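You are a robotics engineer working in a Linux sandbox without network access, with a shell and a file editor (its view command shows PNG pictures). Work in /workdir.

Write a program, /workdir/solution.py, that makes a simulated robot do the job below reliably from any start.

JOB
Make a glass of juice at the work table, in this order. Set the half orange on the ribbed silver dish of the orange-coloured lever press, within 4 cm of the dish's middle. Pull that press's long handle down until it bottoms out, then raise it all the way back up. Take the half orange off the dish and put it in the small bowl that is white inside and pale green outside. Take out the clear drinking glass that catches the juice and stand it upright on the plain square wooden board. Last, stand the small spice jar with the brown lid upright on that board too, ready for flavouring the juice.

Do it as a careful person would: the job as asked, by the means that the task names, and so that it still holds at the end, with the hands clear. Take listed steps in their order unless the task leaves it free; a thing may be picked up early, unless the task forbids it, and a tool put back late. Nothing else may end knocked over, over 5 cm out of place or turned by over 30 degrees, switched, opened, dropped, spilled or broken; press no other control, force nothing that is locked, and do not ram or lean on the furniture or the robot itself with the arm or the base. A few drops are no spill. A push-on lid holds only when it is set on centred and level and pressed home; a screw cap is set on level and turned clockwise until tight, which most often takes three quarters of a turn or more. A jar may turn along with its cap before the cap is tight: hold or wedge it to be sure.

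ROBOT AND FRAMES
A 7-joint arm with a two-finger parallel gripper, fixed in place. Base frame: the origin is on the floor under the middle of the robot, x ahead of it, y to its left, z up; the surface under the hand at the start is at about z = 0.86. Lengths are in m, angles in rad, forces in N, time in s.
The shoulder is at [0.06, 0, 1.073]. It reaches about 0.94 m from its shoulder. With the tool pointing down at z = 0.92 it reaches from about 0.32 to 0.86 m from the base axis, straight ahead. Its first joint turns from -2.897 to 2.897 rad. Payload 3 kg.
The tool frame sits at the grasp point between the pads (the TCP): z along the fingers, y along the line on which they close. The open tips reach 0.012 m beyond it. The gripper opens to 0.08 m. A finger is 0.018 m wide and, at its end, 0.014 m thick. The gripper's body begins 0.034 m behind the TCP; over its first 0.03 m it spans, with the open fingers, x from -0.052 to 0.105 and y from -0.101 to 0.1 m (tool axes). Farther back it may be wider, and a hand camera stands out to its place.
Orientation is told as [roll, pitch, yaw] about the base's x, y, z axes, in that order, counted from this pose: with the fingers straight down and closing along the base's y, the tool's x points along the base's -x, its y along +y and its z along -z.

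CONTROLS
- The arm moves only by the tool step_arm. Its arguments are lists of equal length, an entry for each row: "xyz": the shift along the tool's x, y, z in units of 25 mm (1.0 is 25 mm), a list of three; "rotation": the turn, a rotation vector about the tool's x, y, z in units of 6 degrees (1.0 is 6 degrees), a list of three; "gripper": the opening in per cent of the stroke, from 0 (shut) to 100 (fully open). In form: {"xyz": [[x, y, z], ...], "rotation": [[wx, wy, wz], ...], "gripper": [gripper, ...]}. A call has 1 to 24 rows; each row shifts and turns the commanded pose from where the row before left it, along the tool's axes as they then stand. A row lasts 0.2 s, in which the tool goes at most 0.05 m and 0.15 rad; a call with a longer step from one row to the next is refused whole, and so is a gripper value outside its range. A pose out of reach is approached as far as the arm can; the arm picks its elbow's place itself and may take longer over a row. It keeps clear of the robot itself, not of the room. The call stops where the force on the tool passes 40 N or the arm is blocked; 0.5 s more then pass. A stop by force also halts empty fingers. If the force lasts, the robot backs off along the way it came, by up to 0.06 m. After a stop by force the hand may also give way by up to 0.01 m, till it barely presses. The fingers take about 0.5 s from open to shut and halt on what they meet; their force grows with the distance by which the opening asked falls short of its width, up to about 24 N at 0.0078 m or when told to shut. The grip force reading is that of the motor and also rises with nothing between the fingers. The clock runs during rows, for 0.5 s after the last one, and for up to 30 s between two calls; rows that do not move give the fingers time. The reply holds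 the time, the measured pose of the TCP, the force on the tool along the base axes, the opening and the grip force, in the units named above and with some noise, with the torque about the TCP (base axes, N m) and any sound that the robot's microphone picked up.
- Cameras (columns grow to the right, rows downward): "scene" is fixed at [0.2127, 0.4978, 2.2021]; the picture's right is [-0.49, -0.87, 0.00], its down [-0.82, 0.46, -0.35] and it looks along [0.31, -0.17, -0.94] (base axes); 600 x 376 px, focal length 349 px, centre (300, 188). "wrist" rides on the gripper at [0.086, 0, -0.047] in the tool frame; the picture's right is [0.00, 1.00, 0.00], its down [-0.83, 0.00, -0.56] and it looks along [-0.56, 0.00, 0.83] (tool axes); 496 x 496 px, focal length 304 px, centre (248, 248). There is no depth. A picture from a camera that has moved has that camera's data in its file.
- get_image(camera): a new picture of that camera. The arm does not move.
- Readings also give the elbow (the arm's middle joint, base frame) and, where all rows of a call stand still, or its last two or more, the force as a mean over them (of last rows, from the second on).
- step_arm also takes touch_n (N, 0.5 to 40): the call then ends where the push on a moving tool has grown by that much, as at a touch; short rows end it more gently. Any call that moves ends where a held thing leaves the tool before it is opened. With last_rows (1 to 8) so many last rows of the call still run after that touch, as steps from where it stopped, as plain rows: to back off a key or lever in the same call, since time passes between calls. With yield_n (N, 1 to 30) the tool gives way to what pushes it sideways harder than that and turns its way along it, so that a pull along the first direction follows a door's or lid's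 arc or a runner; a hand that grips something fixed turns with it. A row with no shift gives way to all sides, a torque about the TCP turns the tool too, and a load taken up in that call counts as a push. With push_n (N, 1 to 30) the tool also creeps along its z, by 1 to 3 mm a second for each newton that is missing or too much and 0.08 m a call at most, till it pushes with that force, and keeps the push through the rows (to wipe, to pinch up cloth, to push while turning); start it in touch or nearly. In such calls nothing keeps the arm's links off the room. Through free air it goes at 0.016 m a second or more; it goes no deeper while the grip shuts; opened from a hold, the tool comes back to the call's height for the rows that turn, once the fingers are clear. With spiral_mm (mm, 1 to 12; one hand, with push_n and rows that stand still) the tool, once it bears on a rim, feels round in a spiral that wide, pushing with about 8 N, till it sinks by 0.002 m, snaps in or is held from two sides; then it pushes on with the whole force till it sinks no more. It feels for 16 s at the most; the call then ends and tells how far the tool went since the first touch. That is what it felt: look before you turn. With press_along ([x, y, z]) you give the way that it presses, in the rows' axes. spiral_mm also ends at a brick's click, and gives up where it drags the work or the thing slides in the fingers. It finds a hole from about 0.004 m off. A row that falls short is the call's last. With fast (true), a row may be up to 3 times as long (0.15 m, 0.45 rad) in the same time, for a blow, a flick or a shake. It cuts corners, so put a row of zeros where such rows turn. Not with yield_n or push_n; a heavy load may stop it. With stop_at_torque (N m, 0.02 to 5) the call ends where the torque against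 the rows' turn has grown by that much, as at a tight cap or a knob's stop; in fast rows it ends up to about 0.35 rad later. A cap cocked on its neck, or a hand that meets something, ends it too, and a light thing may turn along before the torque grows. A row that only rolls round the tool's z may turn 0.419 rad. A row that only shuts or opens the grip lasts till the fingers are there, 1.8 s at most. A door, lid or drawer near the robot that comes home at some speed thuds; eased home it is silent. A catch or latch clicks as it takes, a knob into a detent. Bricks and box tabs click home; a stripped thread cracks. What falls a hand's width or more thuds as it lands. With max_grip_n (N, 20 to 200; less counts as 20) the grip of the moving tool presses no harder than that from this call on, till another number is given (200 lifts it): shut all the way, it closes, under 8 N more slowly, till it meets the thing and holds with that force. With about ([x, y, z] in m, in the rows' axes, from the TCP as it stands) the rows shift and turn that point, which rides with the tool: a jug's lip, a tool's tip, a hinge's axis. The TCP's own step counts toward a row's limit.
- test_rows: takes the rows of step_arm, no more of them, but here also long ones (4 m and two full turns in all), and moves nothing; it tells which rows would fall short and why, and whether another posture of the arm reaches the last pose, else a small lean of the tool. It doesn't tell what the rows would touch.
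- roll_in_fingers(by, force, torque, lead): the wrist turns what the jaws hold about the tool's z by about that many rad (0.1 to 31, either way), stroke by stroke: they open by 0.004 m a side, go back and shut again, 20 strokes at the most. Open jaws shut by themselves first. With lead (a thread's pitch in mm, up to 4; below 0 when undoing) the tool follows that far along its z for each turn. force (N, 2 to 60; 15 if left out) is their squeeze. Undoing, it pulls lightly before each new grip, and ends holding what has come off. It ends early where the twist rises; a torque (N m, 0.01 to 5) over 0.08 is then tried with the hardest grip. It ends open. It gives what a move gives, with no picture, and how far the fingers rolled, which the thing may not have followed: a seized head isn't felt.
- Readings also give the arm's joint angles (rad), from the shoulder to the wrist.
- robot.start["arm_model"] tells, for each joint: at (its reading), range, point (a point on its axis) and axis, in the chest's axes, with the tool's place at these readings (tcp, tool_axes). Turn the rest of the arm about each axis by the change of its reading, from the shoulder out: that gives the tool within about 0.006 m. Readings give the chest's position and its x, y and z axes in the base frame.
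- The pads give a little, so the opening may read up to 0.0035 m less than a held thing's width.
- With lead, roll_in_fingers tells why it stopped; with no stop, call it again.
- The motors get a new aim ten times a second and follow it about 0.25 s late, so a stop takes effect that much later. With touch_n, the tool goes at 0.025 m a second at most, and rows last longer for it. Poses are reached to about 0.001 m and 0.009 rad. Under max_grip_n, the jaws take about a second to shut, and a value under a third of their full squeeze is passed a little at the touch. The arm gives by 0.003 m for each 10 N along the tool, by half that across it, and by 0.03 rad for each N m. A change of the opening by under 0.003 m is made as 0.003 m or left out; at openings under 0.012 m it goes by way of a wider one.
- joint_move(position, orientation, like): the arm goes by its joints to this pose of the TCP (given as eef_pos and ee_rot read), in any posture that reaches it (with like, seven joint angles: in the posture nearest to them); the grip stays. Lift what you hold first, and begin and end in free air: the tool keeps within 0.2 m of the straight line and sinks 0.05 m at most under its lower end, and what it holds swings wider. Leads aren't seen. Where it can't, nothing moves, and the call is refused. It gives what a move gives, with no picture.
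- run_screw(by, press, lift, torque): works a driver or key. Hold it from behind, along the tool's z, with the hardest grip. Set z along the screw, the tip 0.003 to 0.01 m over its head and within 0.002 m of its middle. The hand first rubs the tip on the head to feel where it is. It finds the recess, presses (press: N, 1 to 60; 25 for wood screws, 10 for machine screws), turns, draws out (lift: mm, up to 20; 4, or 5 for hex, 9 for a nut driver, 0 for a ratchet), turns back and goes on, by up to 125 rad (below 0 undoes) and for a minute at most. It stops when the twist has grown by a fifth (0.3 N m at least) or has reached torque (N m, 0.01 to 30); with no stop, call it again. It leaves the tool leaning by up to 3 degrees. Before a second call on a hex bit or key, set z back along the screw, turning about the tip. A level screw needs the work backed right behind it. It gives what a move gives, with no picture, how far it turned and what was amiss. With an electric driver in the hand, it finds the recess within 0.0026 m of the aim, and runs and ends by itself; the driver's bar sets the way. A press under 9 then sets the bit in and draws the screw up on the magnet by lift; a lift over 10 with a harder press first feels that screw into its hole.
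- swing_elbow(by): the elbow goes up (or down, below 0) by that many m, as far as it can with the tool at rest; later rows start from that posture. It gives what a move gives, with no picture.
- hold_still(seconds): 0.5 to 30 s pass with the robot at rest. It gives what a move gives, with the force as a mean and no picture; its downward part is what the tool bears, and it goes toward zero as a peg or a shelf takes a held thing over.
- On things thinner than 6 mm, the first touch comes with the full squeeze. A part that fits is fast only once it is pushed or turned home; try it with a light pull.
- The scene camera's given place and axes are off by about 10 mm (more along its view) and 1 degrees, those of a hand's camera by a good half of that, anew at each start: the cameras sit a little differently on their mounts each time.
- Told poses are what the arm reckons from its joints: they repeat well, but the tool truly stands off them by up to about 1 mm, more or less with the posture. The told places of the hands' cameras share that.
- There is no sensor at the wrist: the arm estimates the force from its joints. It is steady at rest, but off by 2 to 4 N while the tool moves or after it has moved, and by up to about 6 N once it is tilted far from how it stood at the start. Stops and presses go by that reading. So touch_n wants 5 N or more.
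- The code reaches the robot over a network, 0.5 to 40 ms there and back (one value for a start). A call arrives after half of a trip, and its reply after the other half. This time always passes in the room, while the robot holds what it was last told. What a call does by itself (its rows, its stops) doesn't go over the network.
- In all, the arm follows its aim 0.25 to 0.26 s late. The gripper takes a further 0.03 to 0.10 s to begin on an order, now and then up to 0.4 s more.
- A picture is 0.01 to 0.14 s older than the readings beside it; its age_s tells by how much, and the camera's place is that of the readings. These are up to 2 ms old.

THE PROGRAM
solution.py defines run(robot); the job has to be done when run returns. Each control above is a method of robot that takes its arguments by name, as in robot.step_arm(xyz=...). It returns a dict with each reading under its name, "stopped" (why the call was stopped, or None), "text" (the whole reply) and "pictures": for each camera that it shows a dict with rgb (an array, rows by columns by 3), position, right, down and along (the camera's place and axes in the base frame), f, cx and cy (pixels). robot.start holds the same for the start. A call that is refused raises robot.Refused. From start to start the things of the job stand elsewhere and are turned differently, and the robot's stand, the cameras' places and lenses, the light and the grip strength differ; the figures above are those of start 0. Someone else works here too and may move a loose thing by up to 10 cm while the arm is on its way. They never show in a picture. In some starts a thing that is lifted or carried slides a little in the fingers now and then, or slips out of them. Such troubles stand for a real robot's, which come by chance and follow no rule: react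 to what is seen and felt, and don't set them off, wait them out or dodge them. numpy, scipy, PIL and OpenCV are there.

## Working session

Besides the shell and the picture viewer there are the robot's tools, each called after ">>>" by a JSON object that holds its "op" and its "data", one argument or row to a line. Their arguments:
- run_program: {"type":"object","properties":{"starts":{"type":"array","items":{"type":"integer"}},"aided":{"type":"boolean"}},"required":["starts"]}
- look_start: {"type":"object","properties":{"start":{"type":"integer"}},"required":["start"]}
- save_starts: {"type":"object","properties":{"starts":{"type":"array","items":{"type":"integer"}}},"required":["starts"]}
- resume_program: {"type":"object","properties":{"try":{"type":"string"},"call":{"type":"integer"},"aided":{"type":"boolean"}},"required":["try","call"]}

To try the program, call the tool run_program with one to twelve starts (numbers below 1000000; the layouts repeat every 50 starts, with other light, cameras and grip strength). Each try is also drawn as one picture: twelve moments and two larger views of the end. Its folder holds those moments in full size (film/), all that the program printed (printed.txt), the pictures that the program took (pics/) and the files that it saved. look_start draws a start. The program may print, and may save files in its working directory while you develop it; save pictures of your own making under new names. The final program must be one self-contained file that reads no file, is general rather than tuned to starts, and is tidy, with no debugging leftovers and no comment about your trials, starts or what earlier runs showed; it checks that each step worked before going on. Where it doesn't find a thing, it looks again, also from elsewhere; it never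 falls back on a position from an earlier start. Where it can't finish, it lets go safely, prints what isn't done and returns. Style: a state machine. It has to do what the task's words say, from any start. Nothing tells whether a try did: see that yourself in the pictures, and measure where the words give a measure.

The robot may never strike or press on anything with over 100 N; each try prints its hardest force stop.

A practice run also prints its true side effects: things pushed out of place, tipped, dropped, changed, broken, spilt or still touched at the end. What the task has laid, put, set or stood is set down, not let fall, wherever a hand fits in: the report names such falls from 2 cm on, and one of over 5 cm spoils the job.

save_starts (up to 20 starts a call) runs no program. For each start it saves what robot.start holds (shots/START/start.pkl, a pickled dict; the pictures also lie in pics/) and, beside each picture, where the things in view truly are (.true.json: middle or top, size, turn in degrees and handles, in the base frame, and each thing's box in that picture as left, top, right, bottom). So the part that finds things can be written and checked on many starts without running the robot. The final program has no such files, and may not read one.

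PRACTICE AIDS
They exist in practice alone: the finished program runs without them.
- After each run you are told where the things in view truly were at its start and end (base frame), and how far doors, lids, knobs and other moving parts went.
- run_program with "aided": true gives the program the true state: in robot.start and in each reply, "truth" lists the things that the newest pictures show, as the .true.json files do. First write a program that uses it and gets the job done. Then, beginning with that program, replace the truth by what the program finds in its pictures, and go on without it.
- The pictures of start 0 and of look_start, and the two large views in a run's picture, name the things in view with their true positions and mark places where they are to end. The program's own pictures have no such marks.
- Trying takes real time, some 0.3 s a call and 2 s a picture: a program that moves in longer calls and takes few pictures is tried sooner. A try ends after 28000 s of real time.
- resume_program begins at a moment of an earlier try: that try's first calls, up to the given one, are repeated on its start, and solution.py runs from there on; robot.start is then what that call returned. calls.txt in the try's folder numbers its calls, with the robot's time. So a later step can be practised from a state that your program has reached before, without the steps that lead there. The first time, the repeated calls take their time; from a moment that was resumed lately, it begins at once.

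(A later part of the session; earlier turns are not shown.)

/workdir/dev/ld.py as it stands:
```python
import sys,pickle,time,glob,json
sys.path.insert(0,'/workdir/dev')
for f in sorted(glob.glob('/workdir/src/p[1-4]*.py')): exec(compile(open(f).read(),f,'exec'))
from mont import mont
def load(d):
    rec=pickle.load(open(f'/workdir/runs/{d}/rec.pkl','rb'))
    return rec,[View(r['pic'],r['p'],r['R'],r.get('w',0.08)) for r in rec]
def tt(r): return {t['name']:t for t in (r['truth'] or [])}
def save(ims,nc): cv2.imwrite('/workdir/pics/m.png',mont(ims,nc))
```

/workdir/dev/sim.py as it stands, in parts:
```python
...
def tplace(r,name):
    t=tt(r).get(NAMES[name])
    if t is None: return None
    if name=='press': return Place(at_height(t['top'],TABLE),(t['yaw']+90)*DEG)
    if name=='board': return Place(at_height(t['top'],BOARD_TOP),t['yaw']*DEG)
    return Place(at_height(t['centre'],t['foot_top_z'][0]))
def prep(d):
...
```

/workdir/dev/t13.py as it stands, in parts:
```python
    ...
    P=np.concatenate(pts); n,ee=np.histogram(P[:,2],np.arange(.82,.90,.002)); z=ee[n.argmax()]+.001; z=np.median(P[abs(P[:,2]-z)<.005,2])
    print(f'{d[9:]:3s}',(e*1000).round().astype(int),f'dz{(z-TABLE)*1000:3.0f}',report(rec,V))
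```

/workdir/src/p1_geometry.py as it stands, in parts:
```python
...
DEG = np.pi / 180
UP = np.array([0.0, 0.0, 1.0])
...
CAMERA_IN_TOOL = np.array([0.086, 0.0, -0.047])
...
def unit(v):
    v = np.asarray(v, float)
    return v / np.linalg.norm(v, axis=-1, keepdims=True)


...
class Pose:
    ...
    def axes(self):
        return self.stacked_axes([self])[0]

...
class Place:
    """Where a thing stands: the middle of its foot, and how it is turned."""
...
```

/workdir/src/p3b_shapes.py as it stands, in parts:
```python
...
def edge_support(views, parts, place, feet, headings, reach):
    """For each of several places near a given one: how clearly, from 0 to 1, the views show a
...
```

```bash
cd /workdir; cat > dev/t14.py <<'E'
from sim import *
from t8 import vis,D
from scipy.optimize import minimize
def fit3(vs,parts,pl,swing):
    pl,_=fit(vs,parts,pl,swing=swing)
    f=lambda x:-edge_support(vs,parts,pl,pl.point[None]+x[:3]/1000,[pl.heading+(x[3]/120 if swing else 0)],1.5)[0]
    best=None
    for z in (-4,0,4):
        r=unit(pl.point+parts[0].mean(0)-vs[0].place); x0=np.r_[r*z/r[2],[0]*swing]
        o=minimize(f,x0,method='Nelder-Mead',options=dict(initial_simplex=x0+np.r_[np.zeros((1,len(x0))),np.eye(len(x0))],xatol=.1,fatol=1e-4))
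        if best is None or o.fun<best.fun: best=o
    return Place(pl.point+best.x[:3]/1000,pl.heading+(best.x[3]/120 if swing else 0))
for d in D:
    rec,V,_=prep(d); off=np.mean([u.told_place-x['p']-x['R']@CAMERA_IN_TOOL for x,u in zip(rec,V)],0); o=''
    for k,n,kt in ((13,'press',13),(14,'orange',14),(17,'orange',17),(18,'bowl',18),(23,'jar',22)):
        t=tplace(rec[kt],n); f=fit3([V[k]],PARTS[n],t,int(n=='press')); e=f.point-t.point; r=V[k].axes[:,0]; a=np.cross(UP,r)
        o+=f' |{e@r*1000:5.1f}{e@a*1000:5.1f}{e[2]*1000:5.1f}'+(f'{(f.heading-t.heading)/DEG:5.1f}' if n=='press' else '')
    print(f'{d[9:]:3s}',' '.join(f'{x:4.1f}' for x in off*1000),o)
E
cd dev; python t14.py
```

```text
1   -0.9  0.6 -1.0  | -0.2 -0.6 -3.0 -0.2 |  0.3 -1.6 -0.4 | -0.4 -6.6 -2.5 | -0.2  1.1 -2.7 | -0.6 -3.4 -5.1
17   0.6 -0.7 -1.0  | -1.5 -2.3 -3.0  0.0 | -0.0 -0.4 -1.1 | -0.1 -4.9 -0.9 | -0.1 -6.4 -4.3 | -0.6 -2.0 -2.0
0    0.1 -1.1 -1.2  | -2.7 -1.2 -3.7 -0.1 |  1.1 -0.2 -1.1 | -2.5 -3.8 -1.6 | -0.4  1.5 -3.3 | -1.3 -2.0 -3.1
14   0.6 -0.6 -1.0  | -1.0 -3.0 -1.9  0.1 | -1.2 -1.0  0.7 | -0.0 -3.9  0.2 | -1.6  0.6 -1.5 | -1.0 -1.7  0.5
18  -1.2  0.5 -1.2  | -0.6 -1.0 -2.6 -0.0 | -1.0 -1.3 -0.1 |  0.2  5.1  0.5 | -0.1  1.4 -2.1 | -0.7 -2.3 -1.0
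2    0.7 -0.3 -0.9  | -0.1 -1.6 -3.4 -0.1 |  0.7 -0.0  1.0 |  0.7 -4.2 -0.9 | -0.2 -5.4 -4.3 | -0.2 -0.8 -0.2
20  -1.0 -0.9 -1.2  | -3.6 -0.8 -3.3 -0.2 |  0.0 -2.0  0.4 | -1.6 -2.0 -0.3 |  0.6  2.6 -1.3 |  0.7 -3.8 -2.6
28  -0.0 -1.1 -1.1  | -4.7 -5.3 -2.4 -0.4 | -0.1  1.1 -0.5 | -1.4 -5.0  1.8 | -2.6  0.7 -0.4 | -2.2 -4.3 -1.9
3    0.8  0.8 -1.3  |  1.2 -4.9 -1.8  0.6 | -0.7 -2.8  1.0 |  2.3 -3.4  1.5 | -0.6 -1.1  0.2 |  0.9 -2.7 -1.0
34   1.3 -0.1 -1.4  |  0.1 -4.1 -3.9 -0.2 | -1.8 -0.8 -0.5 |  1.0 -4.5  0.5 |  0.7  0.1 -1.0 | -1.0 -2.0 -0.6
49   0.1 -1.2 -1.3  | -1.6 -1.4 -4.2  0.0 |  0.7 -0.7 -2.4 | -1.2 -2.8 -1.8 | -0.7  0.9 -3.3 | -0.5 -1.9 -2.8
9   -1.4 -0.4 -1.4  | -0.8  0.2 -2.9  0.0 |  0.2 -2.7 -2.9 |  0.1 -1.3 -1.1 |  0.4  1.7 -2.5 |  0.2 -2.8 -1.6
24   0.7  1.1 -1.4  |  1.9 -2.5 -2.5  0.1 | -2.1  0.3 -0.3 |  2.0 -5.5 -1.1 |  1.3  2.2 -0.8 |  2.1 -3.7 -4.1
36   1.0 -0.6 -1.4  | -1.6 -2.8 -3.2  0.1 | -0.7 -0.7 -1.2 | -1.0 -4.5 -1.6 | -1.3 -0.2 -2.9 | -0.6 -2.5 -2.6
41  -1.3 -0.1 -1.0  |  0.7 -1.0 -2.7  0.1 |  0.4  0.3  0.2 |  0.8 -1.9 -0.3 |  0.6 -1.0 -1.5 | -0.3 -1.9 -3.0
30   0.8 -0.4 -1.0  |  0.5 -2.1 -1.6  0.1 | -1.6 -0.7  0.0 |  1.4 -4.4  0.1 |  0.0 -0.1 -1.0 |  0.6 -4.1 -2.5
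```

```bash
cd /workdir; cat > dev/t15.py <<'E'
from sim import *
ims=[]
for d in ['026_start30','026_start5']:
    rec,V=load(d); print(rec[13]['p'],rec[14]['p'])
    for k in (13,14): ims.append(cv2.resize(V[k].rgb[:,:,::-1],None,fx=.6,fy=.6,interpolation=cv2.INTER_AREA))
save(ims,4)
E
cd dev; python t15.py; cd ..; grep -h MOVED runs/*/printed.txt
```

```text
[ 0.5179 -0.1958  1.1688] [ 0.3528 -0.2877  0.956 ]
[0.4524 0.2802 1.169 ] [0.3115 0.1972 0.9564]
  MOVED walnut [0.578, 0.546, 0.881] [0.614, 0.544, 0.877] tcp [0.46 0.33 1.17] t 35.5
  MOVED walnut [0.614, 0.544, 0.877] [0.584, 0.594, 0.88] tcp [0.46 0.33 1.17] t 35.5
  MOVED walnut [0.584, 0.594, 0.88] [0.623, 0.59, 0.881] tcp [0.46 0.33 1.17] t 35.5
  MOVED walnut [0.623, 0.59, 0.881] [0.578, 0.634, 0.88] tcp [0.46 0.33 1.17] t 35.5
  MOVED walnut [0.578, 0.634, 0.88] [0.578, 0.546, 0.881] tcp [0.46 0.33 1.17] t 36.7
  MOVED walnut [0.578, 0.546, 0.881] [0.614, 0.544, 0.877] tcp [0.46 0.33 1.17] t 36.7
  MOVED walnut [0.614, 0.544, 0.877] [0.584, 0.594, 0.88] tcp [0.46 0.33 1.17] t 36.7
  MOVED walnut [0.584, 0.594, 0.88] [0.623, 0.59, 0.881] tcp [0.46 0.33 1.17] t 36.7
  MOVED walnut [0.623, 0.59, 0.881] [0.578, 0.634, 0.88] tcp [0.46 0.33 1.17] t 36.7
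  MOVED walnut [0.578, 0.634, 0.88] [0.578, 0.546, 0.881] tcp [0.46 0.33 1.17] t None
  MOVED walnut [0.578, 0.546, 0.881] [0.614, 0.544, 0.877] tcp [0.46 0.33 1.17] t None
  MOVED walnut [0.614, 0.544, 0.877] [0.584, 0.594, 0.88] tcp [0.46 0.33 1.17] t None
  MOVED walnut [0.584, 0.594, 0.88] [0.623, 0.59, 0.881] tcp [0.46 0.33 1.17] t None
  MOVED walnut [0.623, 0.59, 0.881] [0.578, 0.634, 0.88] tcp [0.46 0.33 1.17] t None
  MOVED walnut [0.578, 0.634, 0.88] [0.578, 0.546, 0.881] tcp [0.44 0.26 1.08] t 42.4
  MOVED walnut [0.578, 0.546, 0.881] [0.614, 0.544, 0.877] tcp [0.44 0.26 1.08] t 42.4
  MOVED walnut [0.614, 0.544, 0.877] [0.584, 0.594, 0.88] tcp [0.44 0.26 1.08] t 42.4
  MOVED walnut [0.584, 0.594, 0.88] [0.623, 0.59, 0.881] tcp [0.44 0.26 1.08] t 42.4
  MOVED walnut [0.623, 0.59, 0.881] [0.578, 0.546, 0.881] tcp [0.42 0.16 0.96] t 44.1
  MOVED walnut [0.578, 0.546, 0.881] [0.614, 0.544, 0.877] tcp [0.42 0.16 0.96] t 44.1
  MOVED walnut [0.614, 0.544, 0.877] [0.578, 0.546, 0.881] tcp [0.42 0.16 0.96] t None
  MOVED walnut [0.578, 0.546, 0.881] [0.614, 0.544, 0.877] tcp [0.42 0.16 0.96] t None
  MOVED walnut [0.614, 0.544, 0.877] [0.578, 0.546, 0.881] tcp [0.42 0.16 0.92] t 45.3
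  MOVED walnut [0.578, 0.546, 0.881] [0.614, 0.544, 0.877] tcp [0.42 0.16 0.92] t 45.3
  MOVED walnut [0.614, 0.544, 0.877] [0.578, 0.546, 0.881] tcp [0.42 0.16 0.88] t 48.2
  MOVED walnut [0.578, 0.546, 0.881] [0.614, 0.544, 0.877] tcp [0.42 0.16 0.88] t 48.2
  MOVED walnut [0.614, 0.544, 0.877] [0.578, 0.546, 0.881] tcp [0.42 0.16 0.88] t 49.3
  MOVED walnut [0.578, 0.546, 0.881] [0.614, 0.544, 0.877] tcp [0.42 0.16 0.88] t 49.3
  MOVED walnut [0.614, 0.544, 0.877] [0.578, 0.546, 0.881] tcp [0.42 0.16 0.9 ] t 51.0
  MOVED walnut [0.578, 0.546, 0.881] [0.614, 0.544, 0.877] tcp [0.42 0.16 0.9 ] t 51.0
  MOVED walnut [0.614, 0.544, 0.877] [0.578, 0.546, 0.881] tcp [0.48 0.32 1.07] t 56.5
  MOVED walnut [0.578, 0.546, 0.881] [0.614, 0.544, 0.877] tcp [0.48 0.32 1.07] t 56.5
  MOVED walnut [0.614, 0.544, 0.877] [0.584, 0.594, 0.88] tcp [0.48 0.32 1.07] t 56.5
  MOVED walnut [0.584, 0.594, 0.88] [0.623, 0.59, 0.881] tcp [0.48 0.32 1.07] t 56.5
  MOVED walnut [0.623, 0.59, 0.881] [0.578, 0.634, 0.88] tcp [0.48 0.32 1.07] t 56.5
  MOVED walnut [0.578, 0.634, 0.88] [0.631, 0.628, 0.878] tcp [0.48 0.32 1.07] t 56.5
  MOVED walnut [0.631, 0.628, 0.878] [0.578, 0.546, 0.881] tcp [0.48 0.33 1.07] t 58.8
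  MOVED walnut [0.578, 0.546, 0.881] [0.614, 0.544, 0.877] tcp [0.48 0.33 1.07] t 58.8
  MOVED walnut [0.614, 0.544, 0.877] [0.584, 0.594, 0.88] tcp [0.48 0.33 1.07] t 58.8
  MOVED walnut [0.584, 0.594, 0.88] [0.623, 0.59, 0.881] tcp [0.48 0.33 1.07] t 58.8
  MOVED walnut [0.623, 0.59, 0.881] [0.578, 0.634, 0.88] tcp [0.48 0.33 1.07] t 58.8
  MOVED walnut [0.578, 0.634, 0.88] [0.631, 0.628, 0.878] tcp [0.48 0.33 1.07] t 58.8
  MOVED walnut [0.631, 0.628, 0.878] [0.578, 0.546, 0.881] tcp [0.61 0.33 1.07] t 61.3
  MOVED walnut [0.578, 0.546, 0.881] [0.614, 0.544, 0.877] tcp [0.61 0.33 1.07] t 61.3
  MOVED walnut [0.614, 0.544, 0.877] [0.623, 0.59, 0.881] tcp [0.61 0.33 1.07] t 61.3
  MOVED walnut [0.623, 0.59, 0.881] [0.584, 0.594, 0.88] tcp [0.61 0.33 1.07] t 61.3
  MOVED walnut [0.584, 0.594, 0.88] [0.631, 0.628, 0.878] tcp [0.61 0.33 1.07] t 61.3
  MOVED walnut [0.631, 0.628, 0.878] [0.578, 0.634, 0.88] tcp [0.61 0.33 1.07] t 61.3
  MOVED walnut [0.578, 0.634, 0.88] [0.578, 0.546, 0.881] tcp [0.6  0.33 1.06] t 62.2
  MOVED walnut [0.578, 0.546, 0.881] [0.614, 0.544, 0.877] tcp [0.6  0.33 1.06] t 62.2
  MOVED walnut [0.614, 0.544, 0.877] [0.623, 0.59, 0.881] tcp [0.6  0.33 1.06] t 62.2
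  MOVED walnut [0.623, 0.59, 0.881] [0.584, 0.594, 0.88] tcp [0.6  0.33 1.06] t 62.2
  MOVED walnut [0.584, 0.594, 0.88] [0.631, 0.628, 0.878] tcp [0.6  0.33 1.06] t 62.2
  MOVED walnut [0.631, 0.628, 0.878] [0.578, 0.634, 0.88] tcp [0.6  0.33 1.06] t 62.2
  MOVED walnut [0.578, 0.634, 0.88] [0.614, 0.544, 0.877] tcp [0.61 0.33 1.04] t 65.3
  MOVED walnut [0.614, 0.544, 0.877] [0.578, 0.546, 0.881] tcp [0.61 0.33 1.04] t 65.3
  MOVED walnut [0.578, 0.546, 0.881] [0.623, 0.59, 0.881] tcp [0.61 0.33 1.04] t 65.3
  MOVED walnut [0.623, 0.59, 0.881] [0.584, 0.594, 0.88] tcp [0.61 0.33 1.04] t 65.3
  MOVED walnut [0.584, 0.594, 0.88] [0.631, 0.628, 0.878] tcp [0.61 0.33 1.04] t 65.3
  MOVED walnut [0.631, 0.628, 0.878] [0.578, 0.634, 0.88] tcp [0.61 0.33 1.04] t 65.3
  MOVED walnut [0.578, 0.634, 0.88] [0.614, 0.544, 0.877] tcp [0.61 0.33 1.04] t 66.4
  MOVED walnut [0.614, 0.544, 0.877] [0.578, 0.546, 0.881] tcp [0.61 0.33 1.04] t 66.4
  MOVED walnut [0.578, 0.546, 0.881] [0.623, 0.59, 0.881] tcp [0.61 0.33 1.04] t 66.4
  MOVED walnut [0.623, 0.59, 0.881] [0.584, 0.594, 0.88] tcp [0.61 0.33 1.04] t 66.4
  MOVED walnut [0.584, 0.594, 0.88] [0.631, 0.628, 0.878] tcp [0.61 0.33 1.04] t 66.4
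  MOVED walnut [0.631, 0.628, 0.878] [0.578, 0.634, 0.88] tcp [0.61 0.33 1.04] t 66.4
  MOVED walnut [0.578, 0.634, 0.88] [0.578, 0.546, 0.881] tcp [0.49 0.33 1.09] t 68.9
  MOVED walnut [0.578, 0.546, 0.881] [0.614, 0.544, 0.877] tcp [0.49 0.33 1.09] t 68.9
  MOVED walnut [0.614, 0.544, 0.877] [0.584, 0.594, 0.88] tcp [0.49 0.33 1.09] t 68.9
  MOVED walnut [0.584, 0.594, 0.88] [0.623, 0.59, 0.881] tcp [0.49 0.33 1.09] t 68.9
  MOVED walnut [0.623, 0.59, 0.881] [0.578, 0.634, 0.88] tcp [0.49 0.33 1.09] t 68.9
  MOVED walnut [0.578, 0.634, 0.88] [0.631, 0.628, 0.878] tcp [0.49 0.33 1.09] t 68.9
  MOVED walnut [0.631, 0.628, 0.878] [0.578, 0.546, 0.881] tcp [0.45 0.33 1.17] t 71.0
  MOVED walnut [0.578, 0.546, 0.881] [0.614, 0.544, 0.877] tcp [0.45 0.33 1.17] t 71.0
  MOVED walnut [0.614, 0.544, 0.877] [0.584, 0.594, 0.88] tcp [0.45 0.33 1.17] t 71.0
  MOVED walnut [0.584, 0.594, 0.88] [0.623, 0.59, 0.881] tcp [0.45 0.33 1.17] t 71.0
  MOVED walnut [0.623, 0.59, 0.881] [0.578, 0.634, 0.88] tcp [0.45 0.33 1.17] t 71.0
  MOVED walnut [0.578, 0.634, 0.88] [0.578, 0.546, 0.881] tcp [0.45 0.33 1.17] t 71.8
  MOVED walnut [0.578, 0.546, 0.881] [0.614, 0.544, 0.877] tcp [0.45 0.33 1.17] t 71.8
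  MOVED walnut [0.614, 0.544, 0.877] [0.584, 0.594, 0.88] tcp [0.45 0.33 1.17] t 71.8
  MOVED walnut [0.584, 0.594, 0.88] [0.623, 0.59, 0.881] tcp [0.45 0.33 1.17] t 71.8
  MOVED walnut [0.623, 0.59, 0.881] [0.578, 0.634, 0.88] tcp [0.45 0.33 1.17] t 71.8
  MOVED walnut [0.578, 0.634, 0.88] [0.578, 0.546, 0.881] tcp [0.45 0.33 1.17] t None
  MOVED walnut [0.578, 0.546, 0.881] [0.614, 0.544, 0.877] tcp [0.45 0.33 1.17] t None
  MOVED walnut [0.614, 0.544, 0.877] [0.584, 0.594, 0.88] tcp [0.45 0.33 1.17] t None
  MOVED walnut [0.584, 0.594, 0.88] [0.623, 0.59, 0.881] tcp [0.45 0.33 1.17] t None
  MOVED walnut [0.623, 0.59, 0.881] [0.578, 0.634, 0.88] tcp [0.45 0.33 1.17] t None
  MOVED walnut [0.578, 0.634, 0.88] [0.578, 0.546, 0.881] tcp [0.49 0.33 1.26] t 89.2
  MOVED walnut [0.578, 0.546, 0.881] [0.614, 0.544, 0.877] tcp [0.44 0.33 1.19] t 91.1
  MOVED walnut [0.614, 0.544, 0.877] [0.584, 0.594, 0.88] tcp [0.44 0.33 1.19] t 91.1
  MOVED walnut [0.584, 0.594, 0.88] [0.623, 0.59, 0.881] tcp [0.44 0.33 1.19] t 91.1
  MOVED walnut [0.623, 0.59, 0.881] [0.578, 0.546, 0.881] tcp [0.44 0.33 1.19] t 91.8
  MOVED walnut [0.578, 0.546, 0.881] [0.614, 0.544, 0.877] tcp [0.44 0.33 1.19] t 91.8
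  MOVED walnut [0.614, 0.544, 0.877] [0.584, 0.594, 0.88] tcp [0.44 0.33 1.19] t 91.8
  MOVED walnut [0.584, 0.594, 0.88] [0.623, 0.59, 0.881] tcp [0.44 0.33 1.19] t 91.8
  MOVED walnut [0.623, 0.59, 0.881] [0.578, 0.546, 0.881] tcp [0.44 0.33 1.18] t 92.5
  MOVED walnut [0.578, 0.546, 0.881] [0.614, 0.544, 0.877] tcp [0.44 0.33 1.18] t 92.5
  MOVED walnut [0.614, 0.544, 0.877] [0.584, 0.594, 0.88] tcp [0.44 0.33 1.18] t 92.5
  MOVED walnut [0.584, 0.594, 0.88] [0.623, 0.59, 0.881] tcp [0.44 0.33 1.18] t 92.5
  MOVED walnut [0.623, 0.59, 0.881] [0.578, 0.546, 0.881] tcp [0.44 0.33 1.18] t 93.2
  MOVED walnut [0.578, 0.546, 0.881] [0.614, 0.544, 0.877] tcp [0.44 0.33 1.18] t 93.2
  MOVED walnut [0.614, 0.544, 0.877] [0.584, 0.594, 0.88] tcp [0.44 0.33 1.18] t 93.2
  MOVED walnut [0.584, 0.594, 0.88] [0.623, 0.59, 0.881] tcp [0.44 0.33 1.18] t 93.2
  MOVED walnut [0.623, 0.59, 0.881] [0.578, 0.634, 0.88] tcp [0.44 0.33 1.18] t 93.2
  MOVED walnut [0.578, 0.634, 0.88] [0.578, 0.546, 0.881] tcp [0.44 0.33 1.18] t 94.0
  MOVED walnut [0.578, 0.546, 0.881] [0.614, 0.544, 0.877] tcp [0.44 0.33 1.18] t 94.0
  MOVED walnut [0.614, 0.544, 0.877] [0.584, 0.594, 0.88] tcp [0.44 0.33 1.18] t 94.0
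  MOVED walnut [0.584, 0.594, 0.88] [0.623, 0.59, 0.881] tcp [0.44 0.33 1.18] t 94.0
  MOVED walnut [0.623, 0.59, 0.881] [0.578, 0.634, 0.88] tcp [0.44 0.33 1.18] t 94.0
  MOVED walnut [0.578, 0.634, 0.88] [0.578, 0.546, 0.881] tcp [0.44 0.33 1.17] t 94.7
  MOVED walnut [0.578, 0.546, 0.881] [0.614, 0.544, 0.877] tcp [0.44 0.33 1.17] t 94.7
  MOVED walnut [0.614, 0.544, 0.877] [0.584, 0.594, 0.88] tcp [0.44 0.33 1.17] t 94.7
  MOVED walnut [0.584, 0.594, 0.88] [0.623, 0.59, 0.881] tcp [0.44 0.33 1.17] t 94.7
  MOVED walnut [0.623, 0.59, 0.881] [0.578, 0.634, 0.88] tcp [0.44 0.33 1.17] t 94.7
  MOVED walnut [0.578, 0.634, 0.88] [0.578, 0.546, 0.881] tcp [0.44 0.33 1.17] t 95.4
  MOVED walnut [0.578, 0.546, 0.881] [0.614, 0.544, 0.877] tcp [0.44 0.33 1.17] t 95.4
  MOVED walnut [0.614, 0.544, 0.877] [0.584, 0.594, 0.88] tcp [0.44 0.33 1.17] t 95.4
  MOVED walnut [0.584, 0.594, 0.88] [0.623, 0.59, 0.881] tcp [0.44 0.33 1.17] t 95.4
  MOVED walnut [0.623, 0.59, 0.881] [0.578, 0.634, 0.88] tcp [0.44 0.33 1.17] t 95.4
  MOVED walnut [0.578, 0.634, 0.88] [0.578, 0.546, 0.881] tcp [0.43 0.33 1.17] t 96.1
  MOVED walnut [0.578, 0.546, 0.881] [0.614, 0.544, 0.877] tcp [0.43 0.33 1.17] t 96.1
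  MOVED walnut [0.614, 0.544, 0.877] [0.584, 0.594, 0.88] tcp [0.43 0.33 1.17] t 96.1
  MOVED walnut [0.584, 0.594, 0.88] [0.623, 0.59, 0.881] tcp [0.43 0.33 1.17] t 96.1
  MOVED walnut [0.623, 0.59, 0.881] [0.578, 0.634, 0.88] tcp [0.43 0.33 1.17] t 96.1
  MOVED walnut [0.578, 0.634, 0.88] [0.578, 0.546, 0.881] tcp [0.43 0.33 1.16] t 96.8
  MOVED walnut [0.578, 0.546, 0.881] [0.614, 0.544, 0.877] tcp [0.43 0.33 1.16] t 96.8
  MOVED walnut [0.614, 0.544, 0.877] [0.584, 0.594, 0.88] tcp [0.43 0.33 1.16] t 96.8
  MOVED walnut [0.584, 0.594, 0.88] [0.623, 0.59, 0.881] tcp [0.43 0.33 1.16] t 96.8
  MOVED walnut [0.623, 0.59, 0.881] [0.578, 0.634, 0.88] tcp [0.43 0.33 1.16] t 96.8
  MOVED walnut [0.578, 0.634, 0.88] [0.578, 0.546, 0.881] tcp [0.43 0.33 1.16] t 97.5
  MOVED walnut [0.578, 0.546, 0.881] [0.614, 0.544, 0.877] tcp [0.43 0.33 1.16] t 97.5
  MOVED walnut [0.614, 0.544, 0.877] [0.584, 0.594, 0.88] tcp [0.43 0.33 1.16] t 97.5
  MOVED walnut [0.584, 0.594, 0.88] [0.623, 0.59, 0.881] tcp [0.43 0.33 1.16] t 97.5
  MOVED walnut [0.623, 0.59, 0.881] [0.578, 0.634, 0.88] tcp [0.43 0.33 1.16] t 97.5
  MOVED walnut [0.578, 0.634, 0.88] [0.578, 0.546, 0.881] tcp [0.43 0.33 1.16] t 98.2
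  MOVED walnut [0.578, 0.546, 0.881] [0.614, 0.544, 0.877] tcp [0.43 0.33 1.16] t 98.2
  MOVED walnut [0.614, 0.544, 0.877] [0.584, 0.594, 0.88] tcp [0.43 0.33 1.16] t 98.2
  MOVED walnut [0.584, 0.594, 0.88] [0.623, 0.59, 0.881] tcp [0.43 0.33 1.16] t 98.2
  MOVED walnut [0.623, 0.59, 0.881] [0.578, 0.634, 0.88] tcp [0.43 0.33 1.16] t 98.2
  MOVED walnut [0.578, 0.634, 0.88] [0.578, 0.546, 0.881] tcp [0.43 0.33 1.16] t 99.0
  MOVED walnut [0.578, 0.546, 0.881] [0.614, 0.544, 0.877] tcp [0.43 0.33 1.16] t 99.0
  MOVED walnut [0.614, 0.544, 0.877] [0.584, 0.594, 0.88] tcp [0.43 0.33 1.16] t 99.0
  MOVED walnut [0.584, 0.594, 0.88] [0.623, 0.59, 0.881] tcp [0.43 0.33 1.16] t 99.0
  MOVED walnut [0.623, 0.59, 0.881] [0.578, 0.634, 0.88] tcp [0.43 0.33 1.16] t 99.0
  MOVED walnut [0.578, 0.634, 0.88] [0.578, 0.546, 0.881] tcp [0.43 0.33 1.16] t 99.7
  MOVED walnut [0.578, 0.546, 0.881] [0.614, 0.544, 0.877] tcp [0.43 0.33 1.16] t 99.7
  MOVED walnut [0.614, 0.544, 0.877] [0.584, 0.594, 0.88] tcp [0.43 0.33 1.16] t 99.7
  MOVED walnut [0.584, 0.594, 0.88] [0.623, 0.59, 0.881] tcp [0.43 0.33 1.16] t 99.7
  MOVED walnut [0.623, 0.59, 0.881] [0.578, 0.634, 0.88] tcp [0.43 0.33 1.16] t 99.7
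  MOVED walnut [0.578, 0.634, 0.88] [0.578, 0.546, 0.881] tcp [0.43 0.33 1.16] t 100.9
  MOVED walnut [0.578, 0.546, 0.881] [0.614, 0.544, 0.877] tcp [0.43 0.33 1.16] t 100.9
  MOVED walnut [0.614, 0.544, 0.877] [0.584, 0.594, 0.88] tcp [0.43 0.33 1.16] t 100.9
  MOVED walnut [0.584, 0.594, 0.88] [0.623, 0.59, 0.881] tcp [0.43 0.33 1.16] t 100.9
  MOVED walnut [0.623, 0.59, 0.881] [0.578, 0.634, 0.88] tcp [0.43 0.33 1.16] t 100.9
  MOVED walnut [0.578, 0.634, 0.88] [0.578, 0.546, 0.881] tcp [0.43 0.33 1.16] t 101.6
  MOVED walnut [0.578, 0.546, 0.881] [0.614, 0.544, 0.877] tcp [0.43 0.33 1.16] t 101.6
  MOVED walnut [0.614, 0.544, 0.877] [0.584, 0.594, 0.88] tcp [0.43 0.33 1.16] t 101.6
  MOVED walnut [0.584, 0.594, 0.88] [0.623, 0.59, 0.881] tcp [0.43 0.33 1.16] t 101.6
  MOVED walnut [0.623, 0.59, 0.881] [0.578, 0.634, 0.88] tcp [0.43 0.33 1.16] t 101.6
  MOVED walnut [0.578, 0.634, 0.88] [0.578, 0.546, 0.881] tcp [0.43 0.33 1.16] t 102.3
  MOVED walnut [0.578, 0.546, 0.881] [0.614, 0.544, 0.877] tcp [0.43 0.33 1.16] t 102.3
  MOVED walnut [0.614, 0.544, 0.877] [0.584, 0.594, 0.88] tcp [0.43 0.33 1.16] t 102.3
  MOVED walnut [0.584, 0.594, 0.88] [0.623, 0.59, 0.881] tcp [0.43 0.33 1.16] t 102.3
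  MOVED walnut [0.623, 0.59, 0.881] [0.578, 0.634, 0.88] tcp [0.43 0.33 1.16] t 102.3
  MOVED walnut [0.578, 0.634, 0.88] [0.578, 0.546, 0.881] tcp [0.43 0.33 1.16] t 107.8
  MOVED walnut [0.578, 0.546, 0.881] [0.614, 0.544, 0.877] tcp [0.43 0.33 1.16] t 107.8
  MOVED walnut [0.614, 0.544, 0.877] [0.584, 0.594, 0.88] tcp [0.43 0.33 1.16] t 107.8
  MOVED walnut [0.584, 0.594, 0.88] [0.623, 0.59, 0.881] tcp [0.43 0.33 1.16] t 107.8
  MOVED walnut [0.623, 0.59, 0.881] [0.578, 0.634, 0.88] tcp [0.43 0.33 1.16] t 107.8
  MOVED walnut [0.578, 0.634, 0.88] [0.578, 0.546, 0.881] tcp [0.46 0.33 1.17] t 127.4
  MOVED walnut [0.578, 0.546, 0.881] [0.614, 0.544, 0.877] tcp [0.46 0.33 1.17] t 127.4
  MOVED walnut [0.614, 0.544, 0.877] [0.584, 0.594, 0.88] tcp [0.46 0.33 1.17] t 127.4
  MOVED walnut [0.584, 0.594, 0.88] [0.623, 0.59, 0.881] tcp [0.46 0.33 1.17] t 127.4
  MOVED walnut [0.623, 0.59, 0.881] [0.578, 0.634, 0.88] tcp [0.46 0.33 1.17] t 127.4
< truncated lines 177-360 >
...0.88] tcp [0.44 0.23 1.18] t 92.4
  MOVED walnut [0.583, 0.495, 0.88] [0.623, 0.49, 0.881] tcp [0.44 0.23 1.18] t 92.4
  MOVED walnut [0.623, 0.49, 0.881] [0.578, 0.446, 0.881] tcp [0.44 0.23 1.18] t 93.1
  MOVED walnut [0.578, 0.446, 0.881] [0.614, 0.444, 0.877] tcp [0.44 0.23 1.18] t 93.1
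  MOVED walnut [0.614, 0.444, 0.877] [0.583, 0.495, 0.88] tcp [0.44 0.23 1.18] t 93.1
  MOVED walnut [0.583, 0.495, 0.88] [0.623, 0.49, 0.881] tcp [0.44 0.23 1.18] t 93.1
  MOVED walnut [0.623, 0.49, 0.881] [0.578, 0.534, 0.88] tcp [0.44 0.23 1.18] t 93.1
  MOVED walnut [0.578, 0.534, 0.88] [0.578, 0.446, 0.881] tcp [0.44 0.23 1.18] t 93.8
  MOVED walnut [0.578, 0.446, 0.881] [0.614, 0.444, 0.877] tcp [0.44 0.23 1.18] t 93.8
  MOVED walnut [0.614, 0.444, 0.877] [0.583, 0.495, 0.88] tcp [0.44 0.23 1.18] t 93.8
  MOVED walnut [0.583, 0.495, 0.88] [0.623, 0.49, 0.881] tcp [0.44 0.23 1.18] t 93.8
  MOVED walnut [0.623, 0.49, 0.881] [0.578, 0.534, 0.88] tcp [0.44 0.23 1.18] t 93.8
  MOVED walnut [0.578, 0.534, 0.88] [0.578, 0.446, 0.881] tcp [0.44 0.23 1.17] t 94.5
  MOVED walnut [0.578, 0.446, 0.881] [0.614, 0.444, 0.877] tcp [0.44 0.23 1.17] t 94.5
  MOVED walnut [0.614, 0.444, 0.877] [0.583, 0.495, 0.88] tcp [0.44 0.23 1.17] t 94.5
  MOVED walnut [0.583, 0.495, 0.88] [0.623, 0.49, 0.881] tcp [0.44 0.23 1.17] t 94.5
  MOVED walnut [0.623, 0.49, 0.881] [0.578, 0.534, 0.88] tcp [0.44 0.23 1.17] t 94.5
  MOVED walnut [0.578, 0.534, 0.88] [0.578, 0.446, 0.881] tcp [0.44 0.23 1.17] t 95.2
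  MOVED walnut [0.578, 0.446, 0.881] [0.614, 0.444, 0.877] tcp [0.44 0.23 1.17] t 95.2
  MOVED walnut [0.614, 0.444, 0.877] [0.583, 0.495, 0.88] tcp [0.44 0.23 1.17] t 95.2
  MOVED walnut [0.583, 0.495, 0.88] [0.623, 0.49, 0.881] tcp [0.44 0.23 1.17] t 95.2
  MOVED walnut [0.623, 0.49, 0.881] [0.578, 0.534, 0.88] tcp [0.44 0.23 1.17] t 95.2
  MOVED walnut [0.578, 0.534, 0.88] [0.578, 0.446, 0.881] tcp [0.44 0.23 1.17] t 95.9
  MOVED walnut [0.578, 0.446, 0.881] [0.614, 0.444, 0.877] tcp [0.44 0.23 1.17] t 95.9
  MOVED walnut [0.614, 0.444, 0.877] [0.583, 0.495, 0.88] tcp [0.44 0.23 1.17] t 95.9
  MOVED walnut [0.583, 0.495, 0.88] [0.623, 0.49, 0.881] tcp [0.44 0.23 1.17] t 95.9
  MOVED walnut [0.623, 0.49, 0.881] [0.578, 0.534, 0.88] tcp [0.44 0.23 1.17] t 95.9
  MOVED walnut [0.578, 0.534, 0.88] [0.578, 0.446, 0.881] tcp [0.44 0.23 1.16] t 96.6
  MOVED walnut [0.578, 0.446, 0.881] [0.614, 0.444, 0.877] tcp [0.44 0.23 1.16] t 96.6
  MOVED walnut [0.614, 0.444, 0.877] [0.583, 0.495, 0.88] tcp [0.44 0.23 1.16] t 96.6
  MOVED walnut [0.583, 0.495, 0.88] [0.623, 0.49, 0.881] tcp [0.44 0.23 1.16] t 96.6
  MOVED walnut [0.623, 0.49, 0.881] [0.578, 0.534, 0.88] tcp [0.44 0.23 1.16] t 96.6
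  MOVED walnut [0.578, 0.534, 0.88] [0.578, 0.446, 0.881] tcp [0.44 0.23 1.16] t 97.3
  MOVED walnut [0.578, 0.446, 0.881] [0.614, 0.444, 0.877] tcp [0.44 0.23 1.16] t 97.3
  MOVED walnut [0.614, 0.444, 0.877] [0.583, 0.495, 0.88] tcp [0.44 0.23 1.16] t 97.3
  MOVED walnut [0.583, 0.495, 0.88] [0.623, 0.49, 0.881] tcp [0.44 0.23 1.16] t 97.3
  MOVED walnut [0.623, 0.49, 0.881] [0.578, 0.534, 0.88] tcp [0.44 0.23 1.16] t 97.3
  MOVED walnut [0.578, 0.534, 0.88] [0.578, 0.446, 0.881] tcp [0.43 0.23 1.16] t 98.0
  MOVED walnut [0.578, 0.446, 0.881] [0.614, 0.444, 0.877] tcp [0.43 0.23 1.16] t 98.0
  MOVED walnut [0.614, 0.444, 0.877] [0.583, 0.495, 0.88] tcp [0.43 0.23 1.16] t 98.0
  MOVED walnut [0.583, 0.495, 0.88] [0.623, 0.49, 0.881] tcp [0.43 0.23 1.16] t 98.0
  MOVED walnut [0.623, 0.49, 0.881] [0.578, 0.534, 0.88] tcp [0.43 0.23 1.16] t 98.0
  MOVED walnut [0.578, 0.534, 0.88] [0.578, 0.446, 0.881] tcp [0.43 0.23 1.16] t 98.7
  MOVED walnut [0.578, 0.446, 0.881] [0.614, 0.444, 0.877] tcp [0.43 0.23 1.16] t 98.7
  MOVED walnut [0.614, 0.444, 0.877] [0.583, 0.495, 0.88] tcp [0.43 0.23 1.16] t 98.7
  MOVED walnut [0.583, 0.495, 0.88] [0.623, 0.49, 0.881] tcp [0.43 0.23 1.16] t 98.7
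  MOVED walnut [0.623, 0.49, 0.881] [0.578, 0.534, 0.88] tcp [0.43 0.23 1.16] t 98.7
  MOVED walnut [0.578, 0.534, 0.88] [0.578, 0.446, 0.881] tcp [0.43 0.23 1.16] t 99.4
  MOVED walnut [0.578, 0.446, 0.881] [0.614, 0.444, 0.877] tcp [0.43 0.23 1.16] t 99.4
  MOVED walnut [0.614, 0.444, 0.877] [0.583, 0.495, 0.88] tcp [0.43 0.23 1.16] t 99.4
  MOVED walnut [0.583, 0.495, 0.88] [0.623, 0.49, 0.881] tcp [0.43 0.23 1.16] t 99.4
  MOVED walnut [0.623, 0.49, 0.881] [0.578, 0.534, 0.88] tcp [0.43 0.23 1.16] t 99.4
  MOVED walnut [0.578, 0.534, 0.88] [0.578, 0.446, 0.881] tcp [0.43 0.23 1.16] t 100.6
  MOVED walnut [0.578, 0.446, 0.881] [0.614, 0.444, 0.877] tcp [0.43 0.23 1.16] t 100.6
  MOVED walnut [0.614, 0.444, 0.877] [0.583, 0.495, 0.88] tcp [0.43 0.23 1.16] t 100.6
  MOVED walnut [0.583, 0.495, 0.88] [0.623, 0.49, 0.881] tcp [0.43 0.23 1.16] t 100.6
  MOVED walnut [0.623, 0.49, 0.881] [0.578, 0.534, 0.88] tcp [0.43 0.23 1.16] t 100.6
  MOVED walnut [0.578, 0.534, 0.88] [0.578, 0.446, 0.881] tcp [0.43 0.23 1.16] t 101.3
  MOVED walnut [0.578, 0.446, 0.881] [0.614, 0.444, 0.877] tcp [0.43 0.23 1.16] t 101.3
  MOVED walnut [0.614, 0.444, 0.877] [0.583, 0.495, 0.88] tcp [0.43 0.23 1.16] t 101.3
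  MOVED walnut [0.583, 0.495, 0.88] [0.623, 0.49, 0.881] tcp [0.43 0.23 1.16] t 101.3
  MOVED walnut [0.623, 0.49, 0.881] [0.578, 0.534, 0.88] tcp [0.43 0.23 1.16] t 101.3
  MOVED walnut [0.578, 0.534, 0.88] [0.578, 0.446, 0.881] tcp [0.43 0.23 1.16] t 102.0
  MOVED walnut [0.578, 0.446, 0.881] [0.614, 0.444, 0.877] tcp [0.43 0.23 1.16] t 102.0
  MOVED walnut [0.614, 0.444, 0.877] [0.583, 0.495, 0.88] tcp [0.43 0.23 1.16] t 102.0
  MOVED walnut [0.583, 0.495, 0.88] [0.623, 0.49, 0.881] tcp [0.43 0.23 1.16] t 102.0
  MOVED walnut [0.623, 0.49, 0.881] [0.578, 0.534, 0.88] tcp [0.43 0.23 1.16] t 102.0
  MOVED walnut [0.578, 0.534, 0.88] [0.578, 0.446, 0.881] tcp [0.43 0.23 1.16] t 107.5
  MOVED walnut [0.578, 0.446, 0.881] [0.614, 0.444, 0.877] tcp [0.43 0.23 1.16] t 107.5
  MOVED walnut [0.614, 0.444, 0.877] [0.583, 0.495, 0.88] tcp [0.43 0.23 1.16] t 107.5
  MOVED walnut [0.583, 0.495, 0.88] [0.623, 0.49, 0.881] tcp [0.43 0.23 1.16] t 107.5
  MOVED walnut [0.623, 0.49, 0.881] [0.578, 0.534, 0.88] tcp [0.43 0.23 1.16] t 107.5
  MOVED walnut [0.578, 0.534, 0.88] [0.578, 0.446, 0.881] tcp [0.45 0.23 1.17] t 127.9
  MOVED walnut [0.578, 0.446, 0.881] [0.614, 0.444, 0.877] tcp [0.45 0.23 1.17] t 127.9
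  MOVED walnut [0.614, 0.444, 0.877] [0.583, 0.495, 0.88] tcp [0.45 0.23 1.17] t 127.9
  MOVED walnut [0.583, 0.495, 0.88] [0.623, 0.49, 0.881] tcp [0.45 0.23 1.17] t 127.9
  MOVED walnut [0.623, 0.49, 0.881] [0.578, 0.534, 0.88] tcp [0.45 0.23 1.17] t 127.9
  MOVED walnut [0.578, 0.534, 0.88] [0.578, 0.446, 0.881] tcp [0.45 0.23 1.17] t 129.6
  MOVED walnut [0.578, 0.446, 0.881] [0.614, 0.444, 0.877] tcp [0.45 0.23 1.17] t 129.6
  MOVED walnut [0.614, 0.444, 0.877] [0.583, 0.495, 0.88] tcp [0.45 0.23 1.17] t 129.6
  MOVED walnut [0.583, 0.495, 0.88] [0.623, 0.49, 0.881] tcp [0.45 0.23 1.17] t 129.6
  MOVED walnut [0.623, 0.49, 0.881] [0.578, 0.534, 0.88] tcp [0.45 0.23 1.17] t 129.6
  MOVED walnut [0.578, 0.534, 0.88] [0.578, 0.446, 0.881] tcp [0.45 0.23 1.17] t 130.3
  MOVED walnut [0.578, 0.446, 0.881] [0.614, 0.444, 0.877] tcp [0.45 0.23 1.17] t 130.3
  MOVED walnut [0.614, 0.444, 0.877] [0.583, 0.495, 0.88] tcp [0.45 0.23 1.17] t 130.3
  MOVED walnut [0.583, 0.495, 0.88] [0.623, 0.49, 0.881] tcp [0.45 0.23 1.17] t 130.3
  MOVED walnut [0.623, 0.49, 0.881] [0.578, 0.534, 0.88] tcp [0.45 0.23 1.17] t 130.3
  MOVED walnut [0.578, 0.534, 0.88] [0.578, 0.446, 0.881] tcp [0.45 0.23 1.17] t None
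  MOVED walnut [0.578, 0.446, 0.881] [0.614, 0.444, 0.877] tcp [0.45 0.23 1.17] t None
  MOVED walnut [0.614, 0.444, 0.877] [0.583, 0.495, 0.88] tcp [0.45 0.23 1.17] t None
  MOVED walnut [0.583, 0.495, 0.88] [0.623, 0.49, 0.881] tcp [0.45 0.23 1.17] t None
  MOVED walnut [0.623, 0.49, 0.881] [0.578, 0.534, 0.88] tcp [0.45 0.23 1.17] t None
  MOVED walnut [0.578, 0.534, 0.88] [0.578, 0.446, 0.881] tcp [0.51 0.23 1.1 ] t 132.2
  MOVED walnut [0.578, 0.446, 0.881] [0.614, 0.444, 0.877] tcp [0.51 0.23 1.1 ] t 132.2
  MOVED walnut [0.614, 0.444, 0.877] [0.583, 0.495, 0.88] tcp [0.51 0.23 1.1 ] t 132.2
  MOVED walnut [0.583, 0.495, 0.88] [0.623, 0.49, 0.881] tcp [0.51 0.23 1.1 ] t 132.2
  MOVED walnut [0.623, 0.49, 0.881] [0.578, 0.534, 0.88] tcp [0.51 0.23 1.1 ] t 132.2
  MOVED walnut [0.578, 0.534, 0.88] [0.631, 0.528, 0.878] tcp [0.51 0.23 1.1 ] t 132.2
  MOVED walnut [0.631, 0.528, 0.878] [0.578, 0.446, 0.881] tcp [0.51 0.23 1.1 ] t None
  MOVED walnut [0.578, 0.446, 0.881] [0.614, 0.444, 0.877] tcp [0.51 0.23 1.1 ] t None
  MOVED walnut [0.614, 0.444, 0.877] [0.583, 0.495, 0.88] tcp [0.51 0.23 1.1 ] t None
  MOVED walnut [0.583, 0.495, 0.88] [0.623, 0.49, 0.881] tcp [0.51 0.23 1.1 ] t None
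  MOVED walnut [0.623, 0.49, 0.881] [0.578, 0.534, 0.88] tcp [0.51 0.23 1.1 ] t None
  MOVED walnut [0.578, 0.534, 0.88] [0.631, 0.528, 0.878] tcp [0.51 0.23 1.1 ] t None
  MOVED walnut [0.631, 0.528, 0.878] [0.578, 0.446, 0.881] tcp [0.6  0.23 1.08] t 133.9
  MOVED walnut [0.578, 0.446, 0.881] [0.614, 0.444, 0.877] tcp [0.6  0.23 1.08] t 133.9
  MOVED walnut [0.614, 0.444, 0.877] [0.623, 0.49, 0.881] tcp [0.6  0.23 1.08] t 133.9
  MOVED walnut [0.623, 0.49, 0.881] [0.583, 0.495, 0.88] tcp [0.6  0.23 1.08] t 133.9
  MOVED walnut [0.583, 0.495, 0.88] [0.631, 0.528, 0.878] tcp [0.6  0.23 1.08] t 133.9
  MOVED walnut [0.631, 0.528, 0.878] [0.578, 0.534, 0.88] tcp [0.6  0.23 1.08] t 133.9
  MOVED walnut [0.578, 0.534, 0.88] [0.578, 0.446, 0.881] tcp [0.6  0.23 1.05] t 136.4
  MOVED walnut [0.578, 0.446, 0.881] [0.614, 0.444, 0.877] tcp [0.6  0.23 1.05] t 136.4
  MOVED walnut [0.614, 0.444, 0.877] [0.623, 0.49, 0.881] tcp [0.6  0.23 1.05] t 136.4
  MOVED walnut [0.623, 0.49, 0.881] [0.583, 0.495, 0.88] tcp [0.6  0.23 1.05] t 136.4
  MOVED walnut [0.583, 0.495, 0.88] [0.631, 0.528, 0.878] tcp [0.6  0.23 1.05] t 136.4
  MOVED walnut [0.631, 0.528, 0.878] [0.578, 0.534, 0.88] tcp [0.6  0.23 1.05] t 136.4
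  MOVED walnut [0.578, 0.534, 0.88] [0.578, 0.446, 0.881] tcp [0.6  0.23 1.05] t 137.5
  MOVED walnut [0.578, 0.446, 0.881] [0.614, 0.444, 0.877] tcp [0.6  0.23 1.05] t 137.5
  MOVED walnut [0.614, 0.444, 0.877] [0.623, 0.49, 0.881] tcp [0.6  0.23 1.05] t 137.5
  MOVED walnut [0.623, 0.49, 0.881] [0.583, 0.495, 0.88] tcp [0.6  0.23 1.05] t 137.5
  MOVED walnut [0.583, 0.495, 0.88] [0.631, 0.528, 0.878] tcp [0.6  0.23 1.05] t 137.5
  MOVED walnut [0.631, 0.528, 0.878] [0.578, 0.534, 0.88] tcp [0.6  0.23 1.05] t 137.5
  MOVED walnut [0.578, 0.534, 0.88] [0.578, 0.446, 0.881] tcp [0.6  0.23 1.07] t 139.2
  MOVED walnut [0.578, 0.446, 0.881] [0.614, 0.444, 0.877] tcp [0.6  0.23 1.07] t 139.2
  MOVED walnut [0.614, 0.444, 0.877] [0.623, 0.49, 0.881] tcp [0.6  0.23 1.07] t 139.2
  MOVED walnut [0.623, 0.49, 0.881] [0.583, 0.495, 0.88] tcp [0.6  0.23 1.07] t 139.2
  MOVED walnut [0.583, 0.495, 0.88] [0.631, 0.528, 0.878] tcp [0.6  0.23 1.07] t 139.2
  MOVED walnut [0.631, 0.528, 0.878] [0.578, 0.534, 0.88] tcp [0.6  0.23 1.07] t 139.2
  MOVED walnut [0.578, 0.534, 0.88] [0.578, 0.446, 0.881] tcp [0.49 0.23 1.07] t 141.1
  MOVED walnut [0.578, 0.446, 0.881] [0.614, 0.444, 0.877] tcp [0.49 0.23 1.07] t 141.1
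  MOVED walnut [0.614, 0.444, 0.877] [0.583, 0.495, 0.88] tcp [0.49 0.23 1.07] t 141.1
  MOVED walnut [0.583, 0.495, 0.88] [0.623, 0.49, 0.881] tcp [0.49 0.23 1.07] t 141.1
  MOVED walnut [0.623, 0.49, 0.881] [0.578, 0.534, 0.88] tcp [0.49 0.23 1.07] t 141.1
  MOVED walnut [0.578, 0.534, 0.88] [0.631, 0.528, 0.878] tcp [0.49 0.23 1.07] t 141.1
  MOVED muesli bowl [0.793, -0.043, 0.891] [0.765, -0.006, 0.992] tcp [ 0.77 -0.01  1.02] t 160.8
  MOVED orange half [0.767, -0.008, 1.001] [0.666, -0.013, 1.139] tcp [ 0.68 -0.01  1.16] t 172.2
  MOVED muesli bowl [0.765, -0.006, 0.992] [0.658, -0.021, 1.138] tcp [ 0.68 -0.01  1.16] t 172.2
  MOVED orange half [0.666, -0.013, 1.139] [0.62, 0.138, 0.878] tcp [0.57 0.06 1.14] t 177.5
  MOVED muesli bowl [0.658, -0.021, 1.138] [0.587, 0.046, 1.152] tcp [0.57 0.06 1.14] t 177.5
  MOVED muesli bowl [0.587, 0.046, 1.152] [0.538, 0.287, 0.974] tcp [0.52 0.31 0.96] t 180.4
  MOVED walnut [0.631, 0.528, 0.878] [0.578, 0.446, 0.881] tcp [0.52 0.31 0.96] t 180.4
  MOVED walnut [0.578, 0.446, 0.881] [0.614, 0.444, 0.877] tcp [0.52 0.31 0.96] t 180.4
  MOVED walnut [0.614, 0.444, 0.877] [0.583, 0.495, 0.88] tcp [0.52 0.31 0.96] t 180.4
  MOVED walnut [0.583, 0.495, 0.88] [0.623, 0.49, 0.881] tcp [0.52 0.31 0.96] t 180.4
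  MOVED walnut [0.623, 0.49, 0.881] [0.578, 0.534, 0.88] tcp [0.52 0.31 0.96] t 180.4
  MOVED walnut [0.578, 0.534, 0.88] [0.631, 0.528, 0.878] tcp [0.52 0.31 0.96] t 180.4
  MOVED walnut [0.631, 0.528, 0.878] [0.578, 0.446, 0.881] tcp [0.52 0.31 0.96] t None
  MOVED walnut [0.578, 0.446, 0.881] [0.614, 0.444, 0.877] tcp [0.52 0.31 0.96] t None
  MOVED walnut [0.614, 0.444, 0.877] [0.583, 0.495, 0.88] tcp [0.52 0.31 0.96] t None
  MOVED walnut [0.583, 0.495, 0.88] [0.623, 0.49, 0.881] tcp [0.52 0.31 0.96] t None
  MOVED walnut [0.623, 0.49, 0.881] [0.578, 0.534, 0.88] tcp [0.52 0.31 0.96] t None
  MOVED walnut [0.578, 0.534, 0.88] [0.631, 0.528, 0.878] tcp [0.52 0.31 0.96] t None
  MOVED muesli bowl [0.538, 0.287, 0.974] [0.57, 0.259, 0.972] tcp [0.55 0.28 0.95] t 181.8
  MOVED juice glass [0.605, 0.23, 0.924] [0.624, 0.211, 0.924] tcp [0.55 0.28 0.95] t 181.8
  MOVED walnut [0.631, 0.528, 0.878] [0.578, 0.446, 0.881] tcp [0.55 0.28 0.95] t 181.8
  MOVED walnut [0.578, 0.446, 0.881] [0.614, 0.444, 0.877] tcp [0.55 0.28 0.95] t 181.8
  MOVED walnut [0.614, 0.444, 0.877] [0.583, 0.495, 0.88] tcp [0.55 0.28 0.95] t 181.8
  MOVED walnut [0.583, 0.495, 0.88] [0.623, 0.49, 0.881] tcp [0.55 0.28 0.95] t 181.8
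  MOVED walnut [0.623, 0.49, 0.881] [0.578, 0.534, 0.88] tcp [0.55 0.28 0.95] t 181.8
  MOVED walnut [0.578, 0.534, 0.88] [0.631, 0.528, 0.878] tcp [0.55 0.28 0.95] t 181.8
  MOVED walnut [0.631, 0.528, 0.878] [0.578, 0.446, 0.881] tcp [0.55 0.27 0.95] t 182.9
  MOVED walnut [0.578, 0.446, 0.881] [0.614, 0.444, 0.877] tcp [0.55 0.27 0.95] t 182.9
  MOVED walnut [0.614, 0.444, 0.877] [0.583, 0.495, 0.88] tcp [0.55 0.27 0.95] t 182.9
  MOVED walnut [0.583, 0.495, 0.88] [0.623, 0.49, 0.881] tcp [0.55 0.27 0.95] t 182.9
  MOVED walnut [0.623, 0.49, 0.881] [0.578, 0.534, 0.88] tcp [0.55 0.27 0.95] t 182.9
  MOVED walnut [0.578, 0.534, 0.88] [0.631, 0.528, 0.878] tcp [0.55 0.27 0.95] t 182.9
  MOVED orange half [0.851, 0.214, 0.917] [0.818, 0.163, 1.014] tcp [0.82 0.16 1.02] t 156.8
  MOVED orange half [0.818, 0.163, 1.014] [0.767, 0.091, 0.878] tcp [0.82 0.16 1.02] t 157.9
  MOVED orange half [0.661, 0.13, 0.915] [0.616, 0.129, 1.026] tcp [0.61 0.13 1.03] t 153.2
  MOVED orange half [0.616, 0.129, 1.026] [0.651, 0.126, 0.886] tcp [0.61 0.13 1.03] t 154.3
  MOVED orange half [0.353, -0.289, 0.878] [0.324, -0.362, 0.878] tcp [ 0.35 -0.29  0.92] t 44.9
  MOVED orange half [0.312, 0.196, 0.878] [0.31, 0.099, 0.878] tcp [0.31 0.2  0.92] t 46.8
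```

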